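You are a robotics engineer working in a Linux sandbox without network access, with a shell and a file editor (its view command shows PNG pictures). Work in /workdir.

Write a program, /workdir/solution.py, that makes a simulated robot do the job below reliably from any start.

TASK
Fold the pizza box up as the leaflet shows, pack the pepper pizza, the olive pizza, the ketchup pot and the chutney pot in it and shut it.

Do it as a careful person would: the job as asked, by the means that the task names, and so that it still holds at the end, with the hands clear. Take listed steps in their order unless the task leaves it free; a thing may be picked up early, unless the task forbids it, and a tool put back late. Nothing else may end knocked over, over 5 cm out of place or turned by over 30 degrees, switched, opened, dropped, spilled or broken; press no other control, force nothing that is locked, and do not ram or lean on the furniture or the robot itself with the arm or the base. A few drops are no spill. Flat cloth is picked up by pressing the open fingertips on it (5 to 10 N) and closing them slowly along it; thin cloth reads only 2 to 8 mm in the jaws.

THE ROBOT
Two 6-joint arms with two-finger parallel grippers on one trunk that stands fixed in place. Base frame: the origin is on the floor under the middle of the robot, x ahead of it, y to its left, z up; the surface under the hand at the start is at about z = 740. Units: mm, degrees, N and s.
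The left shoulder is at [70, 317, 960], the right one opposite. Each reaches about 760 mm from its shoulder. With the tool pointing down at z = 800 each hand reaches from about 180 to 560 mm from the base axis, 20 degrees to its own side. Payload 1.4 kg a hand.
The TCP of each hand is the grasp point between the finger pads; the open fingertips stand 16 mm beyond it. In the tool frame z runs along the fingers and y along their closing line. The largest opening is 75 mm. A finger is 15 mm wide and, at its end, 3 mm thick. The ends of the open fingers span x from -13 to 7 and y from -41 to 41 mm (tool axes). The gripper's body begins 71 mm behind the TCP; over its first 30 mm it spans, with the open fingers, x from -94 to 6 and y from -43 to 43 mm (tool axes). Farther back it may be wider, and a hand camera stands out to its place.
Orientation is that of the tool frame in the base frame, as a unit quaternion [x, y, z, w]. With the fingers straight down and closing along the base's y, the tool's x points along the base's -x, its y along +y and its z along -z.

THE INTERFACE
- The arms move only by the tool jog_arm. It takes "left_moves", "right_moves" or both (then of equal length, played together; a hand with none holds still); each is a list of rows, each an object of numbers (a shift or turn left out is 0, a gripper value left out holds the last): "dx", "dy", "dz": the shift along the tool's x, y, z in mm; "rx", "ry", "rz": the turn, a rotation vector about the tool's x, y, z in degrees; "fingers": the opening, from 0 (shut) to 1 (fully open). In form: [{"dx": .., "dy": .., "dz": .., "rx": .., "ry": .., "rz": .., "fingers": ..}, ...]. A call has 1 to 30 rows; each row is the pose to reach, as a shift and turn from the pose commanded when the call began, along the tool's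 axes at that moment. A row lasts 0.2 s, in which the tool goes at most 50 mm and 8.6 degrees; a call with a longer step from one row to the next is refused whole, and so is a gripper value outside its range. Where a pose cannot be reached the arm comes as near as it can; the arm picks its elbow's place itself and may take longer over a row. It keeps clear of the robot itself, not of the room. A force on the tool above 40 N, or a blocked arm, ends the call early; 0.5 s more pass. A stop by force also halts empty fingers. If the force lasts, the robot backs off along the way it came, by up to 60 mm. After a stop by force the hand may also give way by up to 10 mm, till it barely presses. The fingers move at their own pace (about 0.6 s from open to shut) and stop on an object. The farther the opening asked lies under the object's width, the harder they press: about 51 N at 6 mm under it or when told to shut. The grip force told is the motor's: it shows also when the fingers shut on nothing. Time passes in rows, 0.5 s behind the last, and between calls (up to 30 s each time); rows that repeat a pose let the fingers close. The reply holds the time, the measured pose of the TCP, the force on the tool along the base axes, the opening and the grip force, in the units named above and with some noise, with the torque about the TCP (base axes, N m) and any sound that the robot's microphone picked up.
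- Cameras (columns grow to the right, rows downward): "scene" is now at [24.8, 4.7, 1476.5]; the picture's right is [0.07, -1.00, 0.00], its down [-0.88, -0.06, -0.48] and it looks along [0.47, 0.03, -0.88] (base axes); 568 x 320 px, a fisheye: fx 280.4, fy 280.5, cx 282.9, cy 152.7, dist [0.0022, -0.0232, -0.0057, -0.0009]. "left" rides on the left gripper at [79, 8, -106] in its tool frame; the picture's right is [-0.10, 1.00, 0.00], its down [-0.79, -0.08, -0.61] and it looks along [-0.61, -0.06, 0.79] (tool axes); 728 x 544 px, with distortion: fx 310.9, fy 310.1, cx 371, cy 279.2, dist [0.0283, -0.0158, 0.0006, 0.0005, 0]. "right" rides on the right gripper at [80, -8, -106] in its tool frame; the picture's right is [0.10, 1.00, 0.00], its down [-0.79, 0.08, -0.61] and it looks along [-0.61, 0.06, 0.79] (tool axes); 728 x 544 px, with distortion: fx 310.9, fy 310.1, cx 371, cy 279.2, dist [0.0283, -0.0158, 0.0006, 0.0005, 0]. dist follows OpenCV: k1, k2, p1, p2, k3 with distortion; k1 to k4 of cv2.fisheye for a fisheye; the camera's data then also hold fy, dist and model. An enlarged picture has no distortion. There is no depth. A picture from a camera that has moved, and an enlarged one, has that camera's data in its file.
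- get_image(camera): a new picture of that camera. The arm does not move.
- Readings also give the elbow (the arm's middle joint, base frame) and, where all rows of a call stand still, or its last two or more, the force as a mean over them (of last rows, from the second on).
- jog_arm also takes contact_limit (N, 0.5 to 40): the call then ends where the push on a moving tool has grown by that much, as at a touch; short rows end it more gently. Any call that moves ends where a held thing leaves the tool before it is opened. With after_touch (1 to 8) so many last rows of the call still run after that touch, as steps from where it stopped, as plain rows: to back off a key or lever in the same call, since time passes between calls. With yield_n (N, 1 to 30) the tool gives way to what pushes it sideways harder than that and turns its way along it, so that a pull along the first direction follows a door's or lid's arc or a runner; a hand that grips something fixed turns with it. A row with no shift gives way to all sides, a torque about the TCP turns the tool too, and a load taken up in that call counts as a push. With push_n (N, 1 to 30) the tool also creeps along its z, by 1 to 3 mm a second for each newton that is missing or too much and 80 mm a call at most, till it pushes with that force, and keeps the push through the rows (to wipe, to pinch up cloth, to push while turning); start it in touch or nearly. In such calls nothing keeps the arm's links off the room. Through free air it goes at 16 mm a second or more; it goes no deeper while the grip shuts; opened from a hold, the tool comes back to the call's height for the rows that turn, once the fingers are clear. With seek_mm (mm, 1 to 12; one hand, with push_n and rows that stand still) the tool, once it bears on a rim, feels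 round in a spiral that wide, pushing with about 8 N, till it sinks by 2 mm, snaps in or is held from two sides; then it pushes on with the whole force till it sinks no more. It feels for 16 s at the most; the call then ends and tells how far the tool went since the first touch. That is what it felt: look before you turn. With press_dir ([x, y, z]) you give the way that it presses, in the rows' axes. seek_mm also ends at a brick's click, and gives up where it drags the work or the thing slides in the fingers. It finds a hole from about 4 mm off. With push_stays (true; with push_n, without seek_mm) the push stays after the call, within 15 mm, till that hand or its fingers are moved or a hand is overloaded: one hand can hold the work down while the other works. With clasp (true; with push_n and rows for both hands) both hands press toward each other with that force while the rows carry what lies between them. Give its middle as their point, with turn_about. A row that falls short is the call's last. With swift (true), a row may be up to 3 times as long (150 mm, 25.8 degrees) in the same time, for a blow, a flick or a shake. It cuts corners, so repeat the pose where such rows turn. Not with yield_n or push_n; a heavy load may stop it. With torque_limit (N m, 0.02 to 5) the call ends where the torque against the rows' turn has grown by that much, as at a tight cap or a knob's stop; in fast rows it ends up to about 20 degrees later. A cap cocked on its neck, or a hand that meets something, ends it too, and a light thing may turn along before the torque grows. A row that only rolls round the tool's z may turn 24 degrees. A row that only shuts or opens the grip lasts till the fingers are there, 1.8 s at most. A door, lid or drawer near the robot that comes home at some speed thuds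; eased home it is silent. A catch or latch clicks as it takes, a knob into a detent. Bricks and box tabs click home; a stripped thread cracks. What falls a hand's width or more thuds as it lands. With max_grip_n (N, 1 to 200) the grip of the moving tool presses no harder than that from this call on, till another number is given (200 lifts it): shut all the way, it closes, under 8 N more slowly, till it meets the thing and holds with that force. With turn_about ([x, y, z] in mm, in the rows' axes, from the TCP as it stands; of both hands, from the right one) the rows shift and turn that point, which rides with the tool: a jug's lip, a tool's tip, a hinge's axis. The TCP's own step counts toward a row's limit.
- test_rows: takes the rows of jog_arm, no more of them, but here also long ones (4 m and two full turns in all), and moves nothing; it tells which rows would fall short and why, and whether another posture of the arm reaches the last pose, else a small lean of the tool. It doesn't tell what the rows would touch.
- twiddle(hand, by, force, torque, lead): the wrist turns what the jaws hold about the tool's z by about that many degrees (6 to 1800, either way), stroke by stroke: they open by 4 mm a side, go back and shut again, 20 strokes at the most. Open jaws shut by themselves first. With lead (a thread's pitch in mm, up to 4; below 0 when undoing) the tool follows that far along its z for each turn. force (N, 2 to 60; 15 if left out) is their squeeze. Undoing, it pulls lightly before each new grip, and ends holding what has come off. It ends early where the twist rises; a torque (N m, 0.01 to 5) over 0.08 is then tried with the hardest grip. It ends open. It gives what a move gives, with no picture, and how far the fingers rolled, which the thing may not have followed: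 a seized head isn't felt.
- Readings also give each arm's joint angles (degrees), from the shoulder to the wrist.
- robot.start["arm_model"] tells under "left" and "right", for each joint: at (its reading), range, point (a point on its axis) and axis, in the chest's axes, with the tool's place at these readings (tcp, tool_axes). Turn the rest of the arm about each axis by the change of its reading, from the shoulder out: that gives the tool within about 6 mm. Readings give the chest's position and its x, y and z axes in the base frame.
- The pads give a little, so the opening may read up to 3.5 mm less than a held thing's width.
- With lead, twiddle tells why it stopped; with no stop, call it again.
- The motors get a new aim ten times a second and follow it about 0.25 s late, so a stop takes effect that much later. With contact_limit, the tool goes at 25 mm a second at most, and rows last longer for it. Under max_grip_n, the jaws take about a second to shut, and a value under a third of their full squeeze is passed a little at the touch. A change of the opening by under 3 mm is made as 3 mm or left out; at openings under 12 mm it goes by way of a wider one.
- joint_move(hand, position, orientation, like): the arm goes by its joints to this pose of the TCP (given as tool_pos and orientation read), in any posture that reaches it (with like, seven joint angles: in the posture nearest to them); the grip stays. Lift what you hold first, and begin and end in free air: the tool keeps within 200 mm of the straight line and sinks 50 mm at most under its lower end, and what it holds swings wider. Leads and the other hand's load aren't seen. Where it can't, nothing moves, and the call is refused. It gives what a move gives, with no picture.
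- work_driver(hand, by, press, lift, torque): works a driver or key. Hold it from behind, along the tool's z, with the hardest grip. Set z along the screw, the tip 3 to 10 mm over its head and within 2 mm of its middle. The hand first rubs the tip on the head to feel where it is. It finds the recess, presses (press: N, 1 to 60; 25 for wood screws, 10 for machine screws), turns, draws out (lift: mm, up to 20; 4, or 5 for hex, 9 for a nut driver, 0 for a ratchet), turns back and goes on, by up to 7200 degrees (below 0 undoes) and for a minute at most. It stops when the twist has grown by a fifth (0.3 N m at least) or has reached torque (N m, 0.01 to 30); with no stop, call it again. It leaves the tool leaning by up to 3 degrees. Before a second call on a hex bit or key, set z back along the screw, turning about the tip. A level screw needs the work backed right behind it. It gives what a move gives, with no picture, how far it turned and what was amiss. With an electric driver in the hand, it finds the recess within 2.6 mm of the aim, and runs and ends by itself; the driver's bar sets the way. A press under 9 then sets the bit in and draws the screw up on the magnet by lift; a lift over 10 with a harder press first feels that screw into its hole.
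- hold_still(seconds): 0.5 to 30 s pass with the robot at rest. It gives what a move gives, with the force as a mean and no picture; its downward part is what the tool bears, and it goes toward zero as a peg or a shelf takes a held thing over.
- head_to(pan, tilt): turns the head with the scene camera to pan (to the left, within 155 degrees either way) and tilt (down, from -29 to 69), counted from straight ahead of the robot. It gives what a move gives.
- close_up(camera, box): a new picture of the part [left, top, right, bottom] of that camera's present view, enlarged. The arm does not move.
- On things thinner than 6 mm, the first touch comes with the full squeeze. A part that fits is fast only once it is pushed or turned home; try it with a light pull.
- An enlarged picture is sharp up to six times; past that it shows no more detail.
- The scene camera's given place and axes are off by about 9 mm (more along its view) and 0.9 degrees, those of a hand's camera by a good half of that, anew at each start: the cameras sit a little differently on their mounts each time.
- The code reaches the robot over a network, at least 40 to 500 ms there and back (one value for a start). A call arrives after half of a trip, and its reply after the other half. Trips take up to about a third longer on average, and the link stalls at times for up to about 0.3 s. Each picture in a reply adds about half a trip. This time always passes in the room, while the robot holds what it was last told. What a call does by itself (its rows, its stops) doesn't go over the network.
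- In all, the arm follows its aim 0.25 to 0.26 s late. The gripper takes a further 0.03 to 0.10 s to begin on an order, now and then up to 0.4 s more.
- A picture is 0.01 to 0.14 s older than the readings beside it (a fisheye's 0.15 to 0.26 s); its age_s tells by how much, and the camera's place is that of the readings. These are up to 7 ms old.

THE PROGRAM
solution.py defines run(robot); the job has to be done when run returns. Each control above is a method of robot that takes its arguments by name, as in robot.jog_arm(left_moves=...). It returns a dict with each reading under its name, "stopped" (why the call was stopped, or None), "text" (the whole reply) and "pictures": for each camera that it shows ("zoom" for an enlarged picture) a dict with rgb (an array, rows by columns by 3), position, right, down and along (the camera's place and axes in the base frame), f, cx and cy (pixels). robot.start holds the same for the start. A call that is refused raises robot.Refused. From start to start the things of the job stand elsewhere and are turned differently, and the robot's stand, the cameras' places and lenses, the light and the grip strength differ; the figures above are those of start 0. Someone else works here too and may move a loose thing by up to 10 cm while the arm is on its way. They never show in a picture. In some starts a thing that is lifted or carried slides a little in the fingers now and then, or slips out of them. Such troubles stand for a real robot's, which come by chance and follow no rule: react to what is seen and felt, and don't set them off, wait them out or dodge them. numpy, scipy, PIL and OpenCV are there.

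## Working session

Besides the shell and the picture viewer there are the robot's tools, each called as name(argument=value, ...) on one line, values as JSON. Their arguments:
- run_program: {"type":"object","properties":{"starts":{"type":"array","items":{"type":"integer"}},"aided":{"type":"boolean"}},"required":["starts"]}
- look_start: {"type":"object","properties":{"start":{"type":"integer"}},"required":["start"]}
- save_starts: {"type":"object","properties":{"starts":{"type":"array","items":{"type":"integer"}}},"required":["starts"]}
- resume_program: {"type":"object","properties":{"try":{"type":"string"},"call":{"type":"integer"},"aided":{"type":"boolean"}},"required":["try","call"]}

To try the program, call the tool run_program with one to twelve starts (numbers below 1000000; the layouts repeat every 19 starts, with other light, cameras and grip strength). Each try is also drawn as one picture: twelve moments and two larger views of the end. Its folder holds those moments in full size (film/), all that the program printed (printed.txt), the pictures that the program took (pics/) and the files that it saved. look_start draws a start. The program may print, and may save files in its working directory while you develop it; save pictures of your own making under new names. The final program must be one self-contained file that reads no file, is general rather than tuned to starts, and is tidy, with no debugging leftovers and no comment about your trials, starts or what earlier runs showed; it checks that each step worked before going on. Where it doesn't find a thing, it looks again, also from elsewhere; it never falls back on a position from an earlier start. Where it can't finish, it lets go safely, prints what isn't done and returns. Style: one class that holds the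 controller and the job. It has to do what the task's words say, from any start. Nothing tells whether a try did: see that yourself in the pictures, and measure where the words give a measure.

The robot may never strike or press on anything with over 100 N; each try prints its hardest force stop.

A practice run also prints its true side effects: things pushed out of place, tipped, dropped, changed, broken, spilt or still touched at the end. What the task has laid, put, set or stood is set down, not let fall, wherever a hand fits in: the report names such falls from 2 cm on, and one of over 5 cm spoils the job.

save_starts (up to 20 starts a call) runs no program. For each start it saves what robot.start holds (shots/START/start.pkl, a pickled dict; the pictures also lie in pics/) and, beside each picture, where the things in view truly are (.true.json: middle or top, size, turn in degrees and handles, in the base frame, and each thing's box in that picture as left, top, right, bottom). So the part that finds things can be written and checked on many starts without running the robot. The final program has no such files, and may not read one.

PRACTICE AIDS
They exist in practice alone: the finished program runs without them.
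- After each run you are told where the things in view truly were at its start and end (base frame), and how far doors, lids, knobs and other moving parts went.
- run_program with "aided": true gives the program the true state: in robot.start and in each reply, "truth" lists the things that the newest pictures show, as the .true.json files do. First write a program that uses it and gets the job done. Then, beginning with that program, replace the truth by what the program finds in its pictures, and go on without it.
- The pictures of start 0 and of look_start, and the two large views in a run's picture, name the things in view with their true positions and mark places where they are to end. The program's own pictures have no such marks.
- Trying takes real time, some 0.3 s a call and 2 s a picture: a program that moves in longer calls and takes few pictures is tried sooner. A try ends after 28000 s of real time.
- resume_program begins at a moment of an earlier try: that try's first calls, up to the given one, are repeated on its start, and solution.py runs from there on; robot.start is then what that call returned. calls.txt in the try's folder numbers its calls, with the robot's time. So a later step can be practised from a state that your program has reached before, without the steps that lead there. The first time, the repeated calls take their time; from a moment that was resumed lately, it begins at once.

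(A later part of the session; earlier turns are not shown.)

```bash
cd /workdir; cat src/c3_calibrate.py src/c4_box.py src/d_plan.py
```

```text
    # ---------------------------------------------------------------- calibration on the flat blank

    def fit_flat(self, view, spread):
        """Fits a camera's shift and turn to the outline of the flat blank. Gives them, their weights and the
        number of outline points that agree."""
        _, places, outward = self.rim
        origin, frame = self.box_frame()
        points, normals = origin + (places + CARD / 2 * Z) @ frame.T, outward @ frame.T
        rgb = view['rgb'].astype(np.float32)
        blue = cv2.GaussianBlur(rgb[..., 2], (0, 0), 0.7)
        dark = cv2.morphologyEx((rgb.max(2) < 0.45 * np.percentile(blue, 85)).astype(np.uint8), cv2.MORPH_OPEN, np.ones((9, 9)))
        hidden = cv2.dilate(dark, np.ones((9, 9)))
        size = vec(*blue.shape[::-1])

        def outline(slack, every=1):
            pixels, depth = self.project(view, points[::every], slack)
            along = unit(self.project(view, points[::every] + np.cross(Z, normals[::every]), slack)[0] - pixels + 1e-9)
            across = np.stack([-along[..., 1], along[..., 0]], -1)
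            return pixels, along, across, (depth > 30) & ((pixels > 5) & (pixels < size - 5)).all(-1)

        def refine(slack):
            for reach in (20, 14, 9, 6, 4, 3):
                pixels, along, across, seen = outline(slack)
                steps = np.arange(-reach - 1, reach + 1.1, 0.5)
                line = pixels[:, None] + across[:, None] * steps[:, None]
                profile = np.mean([self.sample(blue, line + shift * along[:, None]) for shift in (-2, 0, 2)], 0)
                drop = (profile[:, :-4] - profile[:, 4:]) * (self.sample(hidden, line[:, 2:-2], 0, 1) == 0)
                steps = steps[2:-2]
                best = np.argmax(np.minimum(drop, 60) * np.exp(-(steps / reach) ** 2 / 2) + 0.05 * drop, 1)
                peak = drop[np.arange(len(best)), best]
                seen &= peak > 15
                weight = np.maximum(drop - peak[:, None] / 2, 0) * (abs(steps - steps[best][:, None]) < 2.1)
                target = (pixels * across).sum(1) + weight @ steps / (weight.sum(1) + 1e-9)
                for _ in range(5):
                    trials = slack + np.vstack([np.zeros(6), 0.01 * np.eye(6)])
                    errors = (self.project(view, points[seen], trials)[0] * across[seen]).sum(-1) - target[seen]
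                    slopes = (errors[1:] - errors[0]) / 0.01
                    trust = 1 / (1 + (errors[0] / max(reach / 5, 0.7)) ** 2) ** 2
                    prior = np.diag(1.5 * reach / spread ** 2)
                    weights = slopes * trust @ slopes.T
                    slack = slack - np.linalg.solve(weights + prior, slopes * trust @ errors[0] + prior @ slack)
            return slack, weights, int((abs(errors[0]) < 1).sum())

        guesses = self.random.normal(size=(2500, 6)) * spread * self.random.uniform(0.3, 1.2, (2500, 1))
        pixels, _, across, seen = outline(guesses, 4)
        soft = cv2.GaussianBlur(blue, (0, 0), 4)
        drop = self.sample(soft, pixels - 7 * across) - self.sample(soft, pixels + 7 * across)
        score = (np.clip(drop, -15, 45) * seen * (self.sample(hidden, pixels, 0, 1) == 0)).sum(1)
        return max((refine(guess) for guess in guesses[np.argsort(-score)[:4]]), key=lambda fit: fit[2])

    def fingertip_pixels(self, views):
        """Where the tips of the open fingers show: they stay dark in all pictures of that hand."""
        grey = np.max([view['rgb'].mean(2) for view in views], 0).astype(np.float32)
        tcp, tool, _ = self.chain(views[-1]['camera'], views[-1]['q'] + self.offsets[views[-1]['camera']])
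        found = []
        for pixel in self.project(views[-1], tcp + vec([7, -39, TIP], [7, 39, TIP]) @ tool.T)[0]:
            left, top = pixel.astype(int) - 36
            window = cv2.resize(grey[top:top + 86, left:left + 72], None, fx=4, fy=4, interpolation=cv2.INTER_CUBIC)
            dark = window < (np.percentile(window[-60:], 15) + np.percentile(window, 70)) / 2
            labels = cv2.connectedComponents(cv2.morphologyEx(dark.astype(np.uint8), cv2.MORPH_OPEN, np.ones((9, 9))))[1]
            rows, columns = np.nonzero(labels == 1 + np.bincount(labels[-8:].ravel(), minlength=2)[1:].argmax())
            if len(rows) == 0 or rows.min() == 0:
                return None
            found.append([left + (columns[rows < rows.min() + 10].mean() + 0.5) / 4 - 0.5, top + rows.min() / 4 - 0.5])
        return np.array(found)

    def misfits(self, fits, tips, offsets, mount, box):
        """Weighted misfits of a camera's calibration with its pictures of the blank."""
        scene = fits[0][0]['camera'] == 'scene'
        errors = [offsets / [1.5, 1.5, 2, 3, 3, 3], mount / ([7, 7, 10, 0.7, 0.7, 0.7] if scene else [5, 5, 6, 0.5, 0.5, 0.5])]
        origin, frame = self.box_frame(box)
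        for view, position, axes, whiten in fits:
            p, r = self.camera_pose(view, offsets, mount)
            errors.append(whiten @ np.r_[p - origin - frame @ position, turn_vector(r @ (frame @ axes).T)])
        if tips is not None:
            camera = dict(view, position=view['given'][0] + mount[:3], axes=turn(mount[3:]) @ view['given'][1])
            errors.append((self.project(camera, vec([7, -39, TIP], [7, 39, TIP]))[0] - tips).ravel() / 0.7)
        return np.concatenate(errors)

    def adjust(self, fits, tips):
        """Sets the blank's pose, the joint offsets and the cameras' mounts so that they agree with the pictures."""
        def errors(values):
            return np.concatenate([self.misfits(fits[camera], tips.get(camera), part[:6], part[6:], values[:3])
                                   for camera, part in zip(fits, values[3:].reshape(-1, 12))])

        start = np.concatenate([self.box] + [np.r_[self.offsets[camera], self.mounts[camera]] for camera in fits])
        values = least_squares(errors, start, loss='soft_l1', f_scale=2, ftol=1e-4).x
        self.box = values[:3]
        for camera, part in zip(fits, values[3:].reshape(-1, 12)):
            self.offsets[camera], self.mounts[camera] = part[:6], part[6:]

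    def measure_camera(self, view, spread):
        """A camera's pose in the box frame, by the flat blank, or None."""
        slack, weights, agreeing = self.fit_flat(view, spread)
        if agreeing < 90:
            return None
        scatter = 4 * np.linalg.inv(weights + 1e-4 * np.eye(6)) + np.diag(vec(1.2, 1.2, 1.2, 0.25, 0.25, 0.25) ** 2)
        axes = self.box_frame()[1].T @ turn(slack[3:]) @ view['axes']
        return view, self.in_box(view['position'] + slack[:3]), axes, np.linalg.inv(np.linalg.cholesky(scatter))

    def lookouts(self, hand, count):
        """Unlike postures from which the hand's camera sees much of the blank."""
        n = 1500
        places = self.in_room(self.random.uniform([-170, -260, 90], [170, 200, 150], (n, 3)))
        tilts = self.random.uniform(-38, 38, (n, 3)) * [1, 1, 0]
        axes = turn(tilts) @ about(2, self.random.uniform(-180, 180, n)) @ np.diag([-1.0, 1, -1])
        q = self.solve(hand, places, axes)
        keep = (self.joint_margin(hand, q) > 10) & (self.clearance(hand, q, OPEN) > 45)
        q, places, axes = q[keep], places[keep], axes[keep]
        outline = self.in_room(self.rim[1][::6])
        outline = outline[outline[:, 0] > PLATFORM[1, 0]]
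        local = ((outline - places[:, None]) @ axes - [80, 0, -106]) @ about(1, -37.7)
        seen = ((abs(local[..., 1]) < 1.1 * local[..., 2]) & (local[..., 0] < 0.85 * local[..., 2])
                & (local[..., 0] > -0.15 * local[..., 2]) & (local[..., 2] < 420)).sum(1)
        q = q[np.argsort(-seen)[:max(len(q) // 3, count)]]
        chosen = [q[0]]
        while len(chosen) < min(count, len(q)):
            distances = np.linalg.norm((q[:, None] - np.array(chosen)) * [1.5, 1.5, 1.5, 1, 1, 0.6], axis=-1)
            chosen.append(q[distances.min(1).argmax()])
        return sorted(chosen, key=lambda posture: posture[5])

    def calibrate(self):
        """Finds the blank, and from pictures of it the errors of all cameras and of both arms' joints."""
        fits, tips = {'scene': [self.find_blank()]}, {}
        self.adjust(fits, tips)
        self.survey()
        for hand in ('right', 'left'):
            views = []
            for q in self.lookouts(hand, 6):
                self.travel(hand, np.r_[q, OPEN], rest=2)
                views.append(self.picture(hand))
                fit = self.measure_camera(views[-1], vec(14, 14, 12, 2.6, 2.6, 2.6) * (1, 0.7, 0.5)[min(len(fits.get(hand, ())), 2)])
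                if fit:
                    fits.setdefault(hand, []).append(fit)
                    tips[hand] = self.fingertip_pixels(views) if len(views) > 2 else None
                    self.adjust(fits, tips)
            self.park(hand)
            if len(fits.get(hand, ())) < 3:
                raise Trouble(f'the {hand} camera does not make out the blank')
            self.learn_palette(*[self.placed(fit[0]) for fit in fits[hand]])
        self.survey()
        return fits, tips

    # ---------------------------------------------------------------- seeing how far the box is folded

    def box_maps(self, view, scale):
        """What speaks for card at each pixel of a view, and for an edge in each of six directions."""
        pale, _, bright = self.colours(view)
        dark = cv2.morphologyEx(np.uint8(bright < -1.1), cv2.MORPH_OPEN, np.ones((5, 5)))
        seen = ~self.hidden(view) & (cv2.dilate(dark, np.ones((7, 7))) == 0)
        floor = self.table_room(self.on_table(view, self.pixels(view), 0)) < 8
        card = (np.clip(pale, 0.15, 0.75) - 0.45) / 0.6 * (seen & ~floor)
        blue = cv2.GaussianBlur(np.log(view['rgb'][..., 2] + np.float32(20)), (0, 0), 0.9)
        dy, dx = np.gradient(blue)
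        weight = seen * (cv2.dilate(pale, np.ones((5, 5))) > 0.6)
        edges = []
        for c, s in zip(*cos_sin(np.arange(0, 180, 30))):
            strength = np.clip((abs(c * dy - s * dx) - abs(c * dx + s * dy) - 0.006) / 0.03, 0, 1)
            edges.append(cv2.GaussianBlur(np.float32(strength * weight), (0, 0), 1.3 * scale) - 0.08 * seen)
        return cv2.resize(np.float32(card), None, fx=0.5, fy=0.5, interpolation=cv2.INTER_AREA), np.float32(edges)

    def agreement(self, view, maps, scale, states):
        """How well a view agrees with each state of the box: its pose of four numbers and its creases' angles."""
        card, edges = maps
        origin, frame = self.box_frame(states[:, :4])
        axes, shifts = (np.stack(part, 1) for part in zip(*self.panel_frames(dict(zip(self.angles, states[:, 4:].T))).values()))
        axes, shifts = frame[:, None] @ axes, origin[:, None] + apply(frame[:, None], shifts)
        eyes = ((view['position'] - shifts)[..., None, :] @ axes)[..., 0, :]

        covered = np.zeros((len(states),) + card.shape, np.uint8)
        for number, outline in enumerate(self.outlines):
            face = shifts[:, number] + CARD * axes[:, number, :, 2] * (eyes[:, number, 2:] > CARD / 2)
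            pixels = self.project(view, face[:, None] + outline @ axes[:, number, :, :2].transpose(0, 2, 1))[0]
            for mask, polygon in zip(covered, np.int32(np.clip(4 * pixels - 2, -3e4, 3e4))):
                cv2.fillPoly(mask, [polygon], 1, shift=3)
        area = np.array([cv2.sumElems(cv2.bitwise_and(card, card, mask=mask))[0] for mask in covered]) * 4 / scale ** 2

        panel, places, outward = (part[::2] for part in self.rim)
        points = shifts[:, panel] + apply(axes[:, panel], places)
        pixels = self.project(view, points)[0]
        along = self.project(view, points + apply(axes[:, panel], np.cross(Z, outward)))[0] - pixels
        direction = np.round(np.degrees(np.arctan2(along[..., 1], along[..., 0])) / 30) % 6
        found = map_coordinates(edges, [direction, pixels[..., 1], pixels[..., 0]], order=1)
        for number, outline in enumerate(self.outlines):
            local, eye = (points - shifts[:, number, None]) @ axes[:, number] - CARD / 2 * Z, eyes[:, number, None]
            crossing = local[..., :2] + (eye - local)[..., :2] * local[..., 2:] / (local[..., 2:] - eye[..., 2:] + 1e-6)
            found *= ~((local[..., 2] * np.sign(eye[..., 2]) < -2) & ((crossing > outline.min(0)) & (crossing < outline.max(0))).all(-1))
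        return area / 40 + (found * np.minimum(np.linalg.norm(along, axis=-1) / scale, 1.3)).sum(1)

    def fit_box(self, view, doubts, doubt=8.0):
        """The pose and the angles of the box that agree best with a view. The doubts tell by how much the angles
        of some creases may have changed, the doubt how far the box may have moved."""
        scale = view['f'][0] / (np.linalg.norm(self.in_room(np.zeros(3)) - view['position']) if view['camera'] == 'scene' else 220)
        maps = self.box_maps(view, scale)
        expected = np.r_[self.box[:3], 0, list(self.angles.values())]
        spread = np.r_[doubt, doubt, doubt / 2.5, 3 if view['camera'] in HANDS else 0.1, [max(doubts[name], 0.1) for name in self.angles]]
        state, units = expected.copy(), np.eye(len(expected))

        def best(steps):
            states = state + np.vstack([0 * state, steps])
            states[:, 4:] = np.clip(states[:, 4:], -4, 135)
            scores = self.agreement(view, maps, scale, states) - 0.7 * np.log1p(((states - expected) / spread) ** 2).sum(1)
            return states[scores.argmax()], scores.max()

        for reach in (1, 0.5, 0.2):
            for size in (1, 0.6, 0.35, 0.2):
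                steps = np.zeros((40, len(state)))
                steps[:, :4] = self.random.normal(size=(40, 4)) * spread[:4] * size * reach
                state, score = best(steps)
            for number in np.argsort(-spread[4:], kind='stable') + 4:
                if spread[number] > (1 if reach == 0.5 else 3):
                    span = 3 * spread[number] * (1 if reach > 0.2 else 0.15)
                    state, score = best(np.linspace(-span, span, 7 + 2 * int(span / 3))[:, None] * units[number])
        return state[:4], dict(zip(self.angles, state[4:])), score

    # ---------------------------------------------------------------- choosing hands and postures

    @staticmethod
    def tool_axes(push, back=0.0, lean=0.0, flip=1):
        """Fingers down and closing along the way of the push; leaning back from that way, and sideways."""
        upright = np.stack([np.cross(flip * push, -Z), flip * push, -Z], 1)
        return turn(back * np.cross(push, Z)) @ upright @ about(1, lean)

    @staticmethod
    def option(axes, places, opening, finger=0, cost=0.0, **more):
        """One way to do a step: the places that a fingertip passes in the box frame, with the tool's axes."""
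        places = np.array(places, float)
        axes = np.broadcast_to(axes, (len(places), 3, 3))
        return dict(axes=axes, tcp=places - axes @ vec(0, finger * opening / 2, TIP), opening=opening,
                    finger=finger, cost=cost, **more)

    def clear_of_card(self, options, angles, skip, wanted=8.0):
        """The options in which the hand keeps off the panels that it isn't meant to touch."""
        balls = self.hand_balls(options[0]['opening'])
        middles = np.array([o['tcp'][:, None] + balls[:, :3] @ o['axes'].transpose(0, 2, 1) for o in options])
        distance = (self.card_distance(middles, angles, skip) - balls[:, 3]).min((1, 2))
        return [dict(o, cost=o['cost'] + max(wanted - d, 0) / wanted) for o, d in zip(options, distance) if d > 0]

    @staticmethod
    def tightness(room, least, ample):
        """The cost of having little room."""
        return np.where(room > least, 5 * np.maximum((ample - room) / (ample - least), 0) ** 3, np.inf)

    def rate(self, hand, options, boxes, avoid=None):
        """The cost of each option for a hand, with the box at each of these places; and the joint angles."""
        origin, frame = self.box_frame(boxes)
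        frame = frame[:, None, None]
        tcp = origin[:, None, None] + apply(frame, [o['tcp'] for o in options])
        q = self.solve(hand, tcp, frame @ np.array([o['axes'] for o in options]))
        margin = self.joint_margin(hand, q).min(-1)
        usable = (margin > 1) & (abs(np.diff(q[..., 5])).max(-1, initial=0) < 150)
        middles, radii = self.arm_balls(hand, q[usable], options[0]['opening'])
        room = np.full(margin.shape, -1.0)
        avoid = self.loose_things() if avoid is None else avoid
        near = self.things_distance(middles, [name for name in self.things if name not in avoid]) + 8
        guarded = box_distance(self.arm_balls(hand, q[usable] - self.offsets[hand], options[0]['opening'])[0], *PLATFORM) - 14
        room[usable] = (np.minimum(self.room_distance(middles), np.minimum(near, guarded)) - radii).min((-1, -2))
        cost = [o['cost'] for o in options] + self.tightness(margin, 1, 15) + self.tightness(room, 4, 26)
        if 'foot' in options[0]:
            feet = origin[:, None] + apply(frame[:, 0], [o['foot'] for o in options])
            cost = cost + self.tightness(self.table_room(feet), 6, 25)
        return cost, q

    def choose(self, works, holds, boxes, fares, hands=HANDS):
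        """The cheapest place for the box, with an option for the working hand and one for the other."""
        best = (np.inf, self.box, None, None)
        for hand in hands:
            work_cost, work_q = self.rate(hand, works, boxes)
            order = np.argsort(work_cost.min(1) + fares)[:60]
            order = order[np.isfinite(work_cost[order].min(1))]
            if len(order) == 0:
                continue
            if holds is None:
                n, i = order[0], work_cost[order[0]].argmin()
                best = min(best, (fares[n] + work_cost[n, i], boxes[n], dict(works[i], hand=hand), None), key=lambda plan: plan[0])
                continue
            hold_cost, hold_q = self.rate(OTHER[hand], holds, boxes[order])
            bound = work_cost[order].min(1) + hold_cost.min(1) + fares[order]
            for m in np.argsort(bound)[:16]:
                if bound[m] >= best[0]:
                    break
                n = order[m]
                i, j = (np.argsort(cost)[:min(50, np.isfinite(cost).sum())] for cost in (work_cost[n], hold_cost[m]))
                gap = self.gap(self.arm_balls(hand, work_q[n, i][:, None], works[0]['opening']),
                               self.arm_balls(OTHER[hand], hold_q[m, j][None, :, -1:], holds[0]['opening'])).min(-1)
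                total = fares[n] + work_cost[n, i][:, None] + hold_cost[m, j] + self.tightness(gap, 18, 60)
                a, b = np.unravel_index(total.argmin(), total.shape)
                if total[a, b] < best[0]:
                    best = (total[a, b], boxes[n], dict(works[i[a]], hand=hand), dict(holds[j[b]], hand=OTHER[hand]))
        return best

    def hold_options(self, spots, angles):
        """Ways to press the base on the table with the shut fingers."""
        options = []
        tilts = [(0, 0)] + list(itertools.product((20, 36), range(0, 360, 45)))
        for spot, (tilt, toward), roll in itertools.product(spots, tilts, range(0, 360, 60)):
            axes = turn(tilt * vec(*cos_sin(toward), 0)) @ about(2, roll) @ np.diag([-1.0, 1, -1])
            options.append(self.option(axes, [vec(*spot[:2], CARD + 60), vec(*spot[:2], CARD)], 0, cost=spot[2] + (tilt / 50) ** 2, spot=vec(*spot[:2], CARD), foot=vec(*spot[:2], 0)))
        return self.clear_of_card(options, angles, ['base'] + [name for name in angles if self.lies_flat(name, angles)])

    def lies_flat(self, name, angles):
        return name == 'base' or (abs(angles[name]) < 8 and self.lies_flat(PANELS[name][0], angles))
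```

```bash
cd /workdir; cat src/e_fold.py src/f_straddle.py src/g_slide.py
```

```text
    # ---------------------------------------------------------------- strokes

    def on_panel(self, name, point, **changes):
        """Where a point of the flat blank lies in the box frame, with some creases at other angles."""
        angles = dict(self.angles, **{key.replace('_', ' '): value for key, value in changes.items()})
        axes, shift = self.panel_frames(angles)[name]
        return shift + axes @ vec(*point)

    def stroke(self, way, place, force=(0, 0, 0), opening=None, axes=None):
        """The waypoint for the working fingertip of an option at a place in the box frame, or in the option's own."""
        origin, frame = self.box_frame(way.get('frame'))
        return self.waypoint(way['hand'], origin + frame @ place, frame @ (way['axes'][0] if axes is None else axes),
                             way['opening'] if opening is None else opening, way['finger'], frame @ vec(*force))

    def felt(self, way):
        """Where the working fingertip is, in the box frame."""
        origin, frame = self.box_frame(way.get('frame'))
        return (self.fingertip(way['hand'], way['finger']) - origin) @ frame

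    def press(self, hold):
        """Presses the base on the table."""
        hand, spot = hold['hand'], hold['spot']
        self.settle(hand, self.stroke(hold, spot + 10 * Z))
        self.move({hand: [self.stroke(hold, spot - 3 * Z)]}, 5)
        spot = self.felt(hold)
        self.move({hand: [self.stroke(hold, spot, -force * Z) for force in (8, 16, 24)]}, 8)
        self.bear_down(hand, self.stroke(hold, spot, -24 * Z), 0, 23)
        self.st('hold', hand)

    def let_up(self, hold):
        spot = self.felt(hold)
        self.move({hold['hand']: [self.stroke(hold, spot, -6 * Z), self.stroke(hold, spot + 8 * Z), self.stroke(hold, spot + 68 * Z)]}, 20)

    def ear_pose(self, ear, flip, lean, angle, side):
        """The place between the fingertips and the tool's axes that hold an ear at these angles of its own and of its side."""
        sign, end = SIDES[ear.split()[0]], 1 if 'back' in ear else -1
        axes, shift = self.panel_frames({**self.angles, ear: angle, PANELS[ear][0]: side})[ear]
        grasp = np.stack([flip * end * Y, np.cross(-sign * X, flip * end * Y), -sign * X], 1) @ about(1, -flip * lean)
        return shift + axes @ vec(sign * 131, end * (93.1 + 40 - lean / 8), CARD / 2), axes @ grasp

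    def ear_options(self, ear):
        """Ways to take an ear from above and turn it in, all the way or a part of it."""
        options, start = [], self.angles[ear]
        grasps = [(1, 0), (1, 14), (1, 28), (-1, -24), (-1, -12), (-1, 0), (-1, 12), (-1, 24)]
        for (flip, lean), askew, (most, cost) in itertools.product(grasps, (0, 24), ((145, 0), (132, 0.6), (100, 1.4), (80, 1.8))):
            if most > 100 or start < 30:
                above = self.ear_pose(ear, flip, lean, start, 86)[0] + 50 * Z
                places, axes = zip(*[self.ear_pose(ear, flip, lean, angle, 86) for angle in np.linspace(start + askew, most, 5)])
                options.append(self.option(np.array([axes[0], *axes]), [above, *places], 44, cost=cost + (lean / 40) ** 2 + askew / 80,
                                           flip=flip, lean=lean, most=most, askew=askew))
        return options

    def fold_ear(self, way, ear):
        hand, side, most = way['hand'], self.angles[PANELS[ear][0]], way['most']

        def hold(angle, side, opening, height=0.0, askew=0.0):
            place = self.ear_pose(ear, way['flip'], way['lean'], angle, side)[0]
            axes = self.ear_pose(ear, way['flip'], way['lean'], angle + askew, side)[1]
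            return self.stroke(way, place + height * Z, opening=opening, axes=axes)

        start, upright = self.angles[ear], max(side, 84)
        self.settle(hand, hold(start, side, 44, 30, way['askew']))
        self.move({hand: [hold(start, side, 44, 0, way['askew']), hold(start, side, 16, 0, way['askew']),
                          hold(start + way['askew'], upright, 0)]}, 10, rest=4, max_grip_n=25)
        self.st('grip', hand)
        start += way['askew']
        self.doubts[ear] = 30
        for part in np.array_split(np.linspace(start, most, 24), 3):
            self.move({hand: [hold(angle, upright, 0) for angle in part]}, 12)
            self.st(f'ear {part[-1]:.0f}', hand)
        self.snap()
        self.call('hold_still', seconds=20 if most == 132 else 8)
        rest = 0.62 * most
        self.expect(20, **{ear: 0.6 * most - 2})
        self.doubts[PANELS[ear][0]] = 0 if self.locked else 6
        self.move({hand: [hold(angle, upright, 0) for angle in np.linspace(most, rest, 10)] + [hold(rest, upright, 30)] * 3 + [hold(rest, upright, 30, 55)]}, 15)
        self.st('rest', hand)

    def front_options(self):
        """Ways to raise the front wall with one finger and to fold its inner wall down with the other."""
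        path = [(-185, 95, 0), (-185, 35, 0), (-155, 80, -18), (-152, 2, 14), (-98, 45, 14), (-98, 45, 40), (-98, 22, 0), (-98, 75, 0)]
        return [self.option([self.tool_axes(Y, back, lean, flip) for _, _, back in path], [(x, y, z) for y, z, _ in path], OPEN, -flip,
                            (lean / 45) ** 2 + abs(x) / 100, x=x, lean=lean, flip=flip)
                for x, lean, flip in itertools.product((-20, 0, 20), (-30, -15, 0, 15, 30), (1, -1))]

    def lift_front(self, way):
        """Pulls the front wall off the table by the upright inner wall."""
        hand, wall = way['hand'], self.angles['front wall']
        slope = wall + self.angles['wall top']

        def hold(share, opening, height=0.0):
            angle, upright = wall + share * (56 - wall), slope + share * (108 - slope)
            place = self.on_panel('inner wall', (way['x'], -178, CARD / 2), front_wall=angle, wall_top=upright - angle)
            axes = self.tool_axes(Y, np.clip(90 - upright, -18, 14), way['lean'], way['flip'])
            return self.stroke(dict(way, finger=0), place + height * Z, opening=opening, axes=axes)

        self.settle(hand, hold(0, 50, 35))
        self.move({hand: [hold(0, 50), hold(0, 16), hold(0, 0)]}, 10, rest=4, max_grip_n=30)
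        self.st('grip', hand)
        self.move({hand: [hold(share, 0) for share in np.linspace(0, 1, 12)]}, 8, rest=2)
        self.st('lifted', hand)
        self.move({hand: [hold(share, 0) for share in np.linspace(1, 0.5, 5)] + [hold(0.5, 40)] * 3 + [hold(0.5, 40, 40)]}, 10)
        self.st('rest', hand)

    def lock_front(self, way):
        hand, x = way['hand'], way['x']

        def spot(y, z, back, opening=OPEN, push=0.0, down=0.0, asked=None):
            axes = self.tool_axes(Y, back, way['lean'], way['flip'])
            row = self.stroke(way, vec(x, y, z), push * Y, opening, axes)
            row[:6] += self.spring(hand, row[:6], vec(0, -way['finger'] * opening / 2, TIP), -down * Z)
            return np.r_[row[:6], opening if asked is None else asked]

        def behind(angle):
            _, y, z = self.on_panel('front wall', (0, -152, -1), front_wall=angle)
            height = min(z - 4, 16)
            return spot(y + height * 0.25, min(z - height + max(angle - 70, 0) / 2, 45), 14, push=2 + angle / 30)

        wall = self.angles['front wall']
        _, y, z = self.on_panel('front wall', (0, -152, -1))
        self.move({hand: [spot(y - 12, 75, 14)]}, 20)
        self.settle(hand, spot(y - 12, z + 15, 14))
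        self.move({hand: [spot(y - 12, max(z - 16, 1), 14)]}, 10)
        self.move({hand: [behind(angle) for angle in np.linspace(wall, 90, 12)]}, 8)
        self.st('wall', hand, way['finger'])
        self.move({hand: [spot(-98.1, 44, back, push=5) for back in (20, 27, 34, 40)]}, 8)
        self.st('tilted', hand, way['finger'])
        self.snap()
        rows = []
        for slope, back, radius in ((36, 40, 33), (20, 34, 33), (0, 23, 33), (-20, 15, 33), (-35, 11, 34), (-50, 7, 36), (-60, 3, 39)):
            c, s = cos_sin(slope)
            ahead, z = 8.2 + radius * c - 1.5 * s, 52 + radius * s + 1.5 * c + (4 if slope > 30 else 0)
            tilt = cos_sin(back)
            rows += [spot(-98.1, z - ahead * tilt[1] / tilt[0], back, ahead / tilt[0], 4, 6 * c * (slope < 10))] * 2
        self.move({hand: rows}, 6, max_grip_n=200)
        self.st('down', hand, way['finger']); self.st('   B', hand, -way['finger'])
        self.heard = ''
        for height in (14, 11, 8):
            self.move({hand: [spot(-98.1, height, 0, 28, 3)]}, 6, max_grip_n=200)
            self.move({hand: [spot(-98.1, height, 0, 12, 3, 0, 0)]}, 4, rest=6)
            self.st('pinch', hand, way['finger'])
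            if self.reading[hand + '_grip_width'] < 12:
                self.move({hand: [spot(-98.1, height, 0, 10, 0, 0, 0)]}, rest=10, max_grip_n=4)
                self.st('eased', hand, way['finger'])
                if 'click' not in self.heard:
                    self.move({hand: [spot(-98.1, height - 3, 0, 10, 0, 8, 0)]}, 3, rest=4, max_grip_n=8)
                    self.st('dragged', hand, way['finger'])
            if 'click' in self.heard:
                break
        self.move({hand: [spot(-98.1 - gap, 14, 0, 10 + 2 * gap) for gap in (5, 10, 15)] + [spot(-113, 80, 0, 40)]}, 15, max_grip_n=200)
        self.st('rest', hand, way['finger'])
        return 'click' in self.heard

    # ---------------------------------------------------------------- folding a panel with one hand

    def straddle_options(self, name):
        """Ways to fold a panel with one hand: one finger pins its parent down, the other takes its edge."""
        hinge, push, width, shifts = self.crease_of(name)
        options = []
        for shift, lean, flip in itertools.product(shifts, (-30, -15, 0, 15, 30), (1, -1)):
            if name.endswith('wall') and (lean > 0 or shift != -flip * (30 + 0.7 * lean)):
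                continue
            middle = hinge + shift * np.cross(push, Z)
            near, far = middle + (OPEN - 6 - width) * push, middle + (width + 6) * push
            axes = [self.tool_axes(push, -tilt, lean, flip) for tilt in (0, 0, 20, TILT, TILT)]
            options.append(self.option(axes, [near + 65 * Z, near, near, near, far], OPEN, flip, (lean / 45) ** 2,
                                       foot=middle + 15 * push, hinge=middle, push=push, width=width, lean=lean, flip=flip))
        return options

    @staticmethod
    def crease_of(name):
        """A flat panel's crease, the way from its edge to the crease, its width and places along it."""
        if name == 'flap':
            return vec(0, 329.5, CARD / 2), -Y, 41.9, (-45, 0, 45)
        if name.endswith('wall'):
            shifts = (-30, -19.5, -9, 9, 19.5, 30)
            return (vec(0, -149, CARD / 2), Y, 50, shifts) if name == 'inner wall' else (vec(0, -96.6, CARD / 2), Y, 55, shifts)
        sign = SIDES[name.split()[0]]
        if name.endswith('wing'):
            return vec(sign * 97.1, 252, CARD / 2), -sign * X, 42.2, (-32, 0, 32)
        return vec(sign * 101.6, 0, CARD / 2), -sign * X, 49.9, (-60, -30, 0, 30, 60)

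    def span(self, width, foothold, depth, angle):
        """The tool's tilt and opening at which the outer finger holds a panel at this angle, its edge so deep in the jaws."""
        c, s = cos_sin(angle)
        ahead, up = foothold + width * c + CARD / 2 * s, width * s - CARD / 2 * c - CARD / 2
        tilt = min(np.degrees(np.arctan2(up, ahead) - np.arcsin(min(depth / np.hypot(ahead, up), 1))), TILT)
        if angle - tilt < 90 and angle < 90 + TILT:
            return tilt, np.dot((ahead, up), cos_sin(tilt))
        radius = min((foothold * cos_sin(TILT)[1] + CARD) / max(cos_sin(angle - TILT)[1], 0.1), width - 12)
        ahead, up = foothold + radius * c + CARD / 2 * s, radius * s - CARD / 2 * c - CARD / 2
        return np.degrees(np.arctan2(up, ahead)), np.hypot(ahead, up)

    def straddle(self, way, angle, goal):
        """One stroke that bends a panel on from this angle. Gives the angle at which it should come to rest."""
        hand, flip, push, width = way['hand'], way['flip'], way['push'], way['width']
        frame = self.box_frame(way['frame'])[1]
        c, s = cos_sin(angle)
        for foothold in np.arange(width + 7, 0, -0.5):
            depth = min(width * s, max(width - foothold * cos_sin(TILT)[1], 12))
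            if self.span(width, foothold, depth, angle)[1] < OPEN - 6:
                break
        foot = way['hinge'] + foothold * push + (CARD / 2 + 6 * abs(cos_sin(way['lean'])[1])) * Z

        def pose(place, tilt, opening, press, lift, asked):
            axes = self.tool_axes(push, -tilt, way['lean'], flip)
            row = self.stroke(way, place, -press * Z, opening, axes)
            q = self.stroke(way, place, opening=opening, axes=axes)[:6]
            row[:6] += self.spring(hand, q, vec(0, -flip * opening / 2, TIP), frame @ axes @ (-lift * Z))
            return np.r_[row[:6], asked]

        tilt, opening = self.span(width, foothold, depth, angle)
        lift = -3 if angle < 6 else 0
        self.settle(hand, pose(foot + 8 * Z, tilt, OPEN, 0, 0, OPEN))
        self.move({hand: [pose(foot - 3 * Z, tilt, OPEN, 0, 0, OPEN)]}, 4)
        foot = self.felt(way)
        trim = self.trim[hand]
        self.move({hand: [pose(foot, tilt, OPEN, press, lift, OPEN) for press in (10, 24)]}, 6)
        self.bear_down(hand, pose(foot, tilt, OPEN, 24, lift, OPEN), flip, 22)
        squeeze = np.interp(angle, [4, 20], [19, 12])
        self.move({hand: [pose(foot, tilt, opening, 28, lift, opening - 8)]}, 6, rest=3, max_grip_n=squeeze)
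        self.st(f'squeeze d{foothold:.0f} h{depth:.0f} t{tilt:.0f} w{opening:.0f}', hand, flip); self.st('   B', hand, -flip)
        slack = self.reading[hand + '_grip_width'] - opening
        reached = angle
        while reached < goal:
            rows = []
            for _ in range(7 if reached < 8 else 3):
                reached = min(reached + 4 + reached / 30, goal)
                tilt, opening = self.span(width, foothold, depth, reached)
                steep = np.clip((reached - tilt - 25) / 25, 0, 1)
                opening += slack * (1 - steep)
                rows.append(pose(foot, tilt, opening, 31, 3 * (1 - steep), opening - 8 + 6.5 * steep))
                if tilt >= TILT and reached - tilt < 42 or tilt > TILT + 7:
                    goal = reached
            held = self.move({hand: rows}, 6, holding=True, max_grip_n=squeeze + 5 * steep)
            squeeze = 12
            self.st(f'to {reached:.0f} t{tilt:.0f} w{opening:.0f}', hand, flip); self.st('   B', hand, -flip)
            if not held or self.reading[hand + '_grip_width'] > opening + 4.5:
                break
        if reached > 125:
            self.call('hold_still', seconds=10); self.st('dwell', hand, flip)
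        w = self.reading[hand + '_grip_width']
        back = [pose(foot, max(tilt, 25 * steep), o, p, 0, o) for o, p in ((min(w + 8, OPEN), 20), ((w + OPEN) / 2, 15), (OPEN, 10))]
        self.move({hand: back}, 8, max_grip_n=200)
        self.trim[hand] = trim
        self.move({hand: [pose(foot + height * Z, max(tilt, 25 * steep), OPEN, 0, 0, OPEN) for height in (8, 25)]}, 10, rest=2)
        self.st('rest', hand, flip)
        return max(0.58 * (reached - 13) + 0.075 * reached * (reached > 125), angle)

    # ---------------------------------------------------------------- sliding the box

    def grip_options(self, sides, ys):
        """Ways to take an upright side from above."""
        options = []
        for side, y, lean, flip in itertools.product(sides, ys, (-32, -16, 0, 16, 32), (1, -1)):
            angle, sign = self.angles[side + ' side'], SIDES[side]
            place = self.on_panel(side + ' side', (sign * 131, y, CARD / 2))
            if angle > 55 and self.things_distance(self.in_room(place - sign * 18 * X)) > 4:
                axes = self.tool_axes(-sign * X, min(90 - angle, 5), lean, flip)
                options.append(self.option(axes, [place + 55 * Z, place], 30, cost=(lean / 60) ** 2, spot=place, side=side))
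        skip = [name for name in PANELS if name.endswith('side') or self.lies_flat(name, self.angles) or abs(self.angles[name]) < 20 and name.endswith('ear')]
        return self.clear_of_card(options, self.angles, skip, 4) if options else []

    def drag_options(self):
        """Ways to press both open fingertips on the base of the flat blank."""
        return [self.option(about(2, roll) @ self.tool_axes(Y, 0, lean), [(x, y, 60), (x, y, CARD)], OPEN, cost=1 + (lean / 30) ** 2,
                            spot=vec(x, y, CARD), foot=vec(x, y, 0))
                for x, y, roll, lean in itertools.product((-40, 40), (-40, 50), range(0, 360, 45), (-20, 0, 20))]

    def slide(self, goal):
        """Slides the box over the table toward a new place: by one of its sides, or the flat blank under the fingertips."""
        boxes = np.linspace(self.box, goal, 9)
        options = self.grip_options(SIDES, (-55, 0, 55)) or self.drag_options()
        plans = []
        for hand in HANDS:
            cost, q = self.rate(hand, options, boxes)
            cost[1:][abs(np.diff(q[:, :, 1, 5], axis=0)) > 90] = np.inf
            total = np.maximum.accumulate(cost) + 2.0 * np.arange(9)[::-1, None]
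            total[:2] = np.inf
            last, best = np.unravel_index(total.argmin(), total.shape)
            plans.append((total[last, best], last, dict(options[best], hand=hand)))
        cost, last, way = min(plans, key=lambda plan: plan[0])
        if not np.isfinite(cost):
            raise Trouble('no hand can move the box')
        self.note('slide', cost, last, way)
        hand, place, gripped = way['hand'], way['spot'], 'side' in way
        self.approach(way)
        frames = np.linspace(way['frame'], np.r_[boxes[last], way['frame'][3]], 16)
        if gripped:
            self.settle(hand, self.stroke(way, place + 30 * Z))
            self.move({hand: [self.stroke(way, place), self.stroke(way, place, opening=0)]}, 12, rest=4, max_grip_n=25)
            self.move({hand: [self.stroke(dict(way, frame=frame), place + 3 * Z, opening=0) for frame in frames]}, 14)
        else:
            self.settle(hand, self.stroke(way, place + 10 * Z))
            self.move({hand: [self.stroke(way, place - 3 * Z)]}, 5)
            place = self.felt(way)
            self.move({hand: [self.stroke(dict(way, frame=frame), place, -10 * Z) for frame in frames]}, 10)
        way['frame'] = frames[-1]
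        self.set_box(frames[-1])
        if gripped:
            self.settle(hand, self.stroke(way, place + Z, opening=0))
        self.st('slid', hand)
        self.move({hand: [self.stroke(way, place + Z)] * 3 + [self.stroke(way, place + 55 * Z)]}, 20)

    def shape_points(self, angles):
        """Points on the outlines of all panels, in the box frame."""
        points = []
        for name, (axes, shift) in self.panel_frames(angles).items():
            outline = np.array(PANELS[name][3])
            outline = np.vstack([outline, (outline + np.roll(outline, -1, 0)) / 2])
            points.append(shift + np.c_[outline, np.full(len(outline), CARD / 2)] @ axes.T)
        points = np.vstack(points)
        return points[np.unique(np.round(points / 25), axis=0, return_index=True)[1]]

    def box_room(self, boxes, angles):
        """How much room the box has at these places: from other things, and from falling off the table."""
        origin, frame = self.box_frame(boxes)
        points = origin[..., None, :] + self.shape_points(angles) @ np.swapaxes(frame, -1, -2)
        borne = origin[..., None, :] + BORNE @ np.swapaxes(frame, -1, -2)
        near = self.things_distance(points, [name for name in self.things if name not in self.loose_things()])
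        return np.minimum(np.minimum(self.room_distance(points - 6 * Z), near).min(-1), self.table_room(borne).min(-1))

    def table_room(self, points):
        pose, half = self.table
        return -box_distance((points[..., :2] - pose[:2]) @ about(2, pose[2])[:2, :2], -half, half)

    def placements(self, *shapes):
        """Places that the box can be slid to, with room for these shapes too, and the fare for each."""
        steps = np.arange(-240, 241, 30.0)
        moves = np.array(list(itertools.product(steps, steps, np.arange(-45, 46, 15.0))))
        moves = moves[np.hypot(moves[:, 0], moves[:, 1]) < 260]
        now = self.box_room(self.box, self.angles)
        for share in (1, 0.75, 0.5, 0.25):
            moves = moves[self.box_room(self.box + share * moves, self.angles) > min(now - 3 + 15 * share, 15)]
        moves = np.vstack([np.zeros(3), moves])
        for angles in shapes:
            moves = moves[self.box_room(self.box + moves, angles) > np.where(moves.any(1), 15, 4)]
        fares = moves.any(1) * 1.2 + np.hypot(moves[:, 0], moves[:, 1]) / 250 + abs(moves[:, 2]) / 60
        return self.box + moves, fares
```

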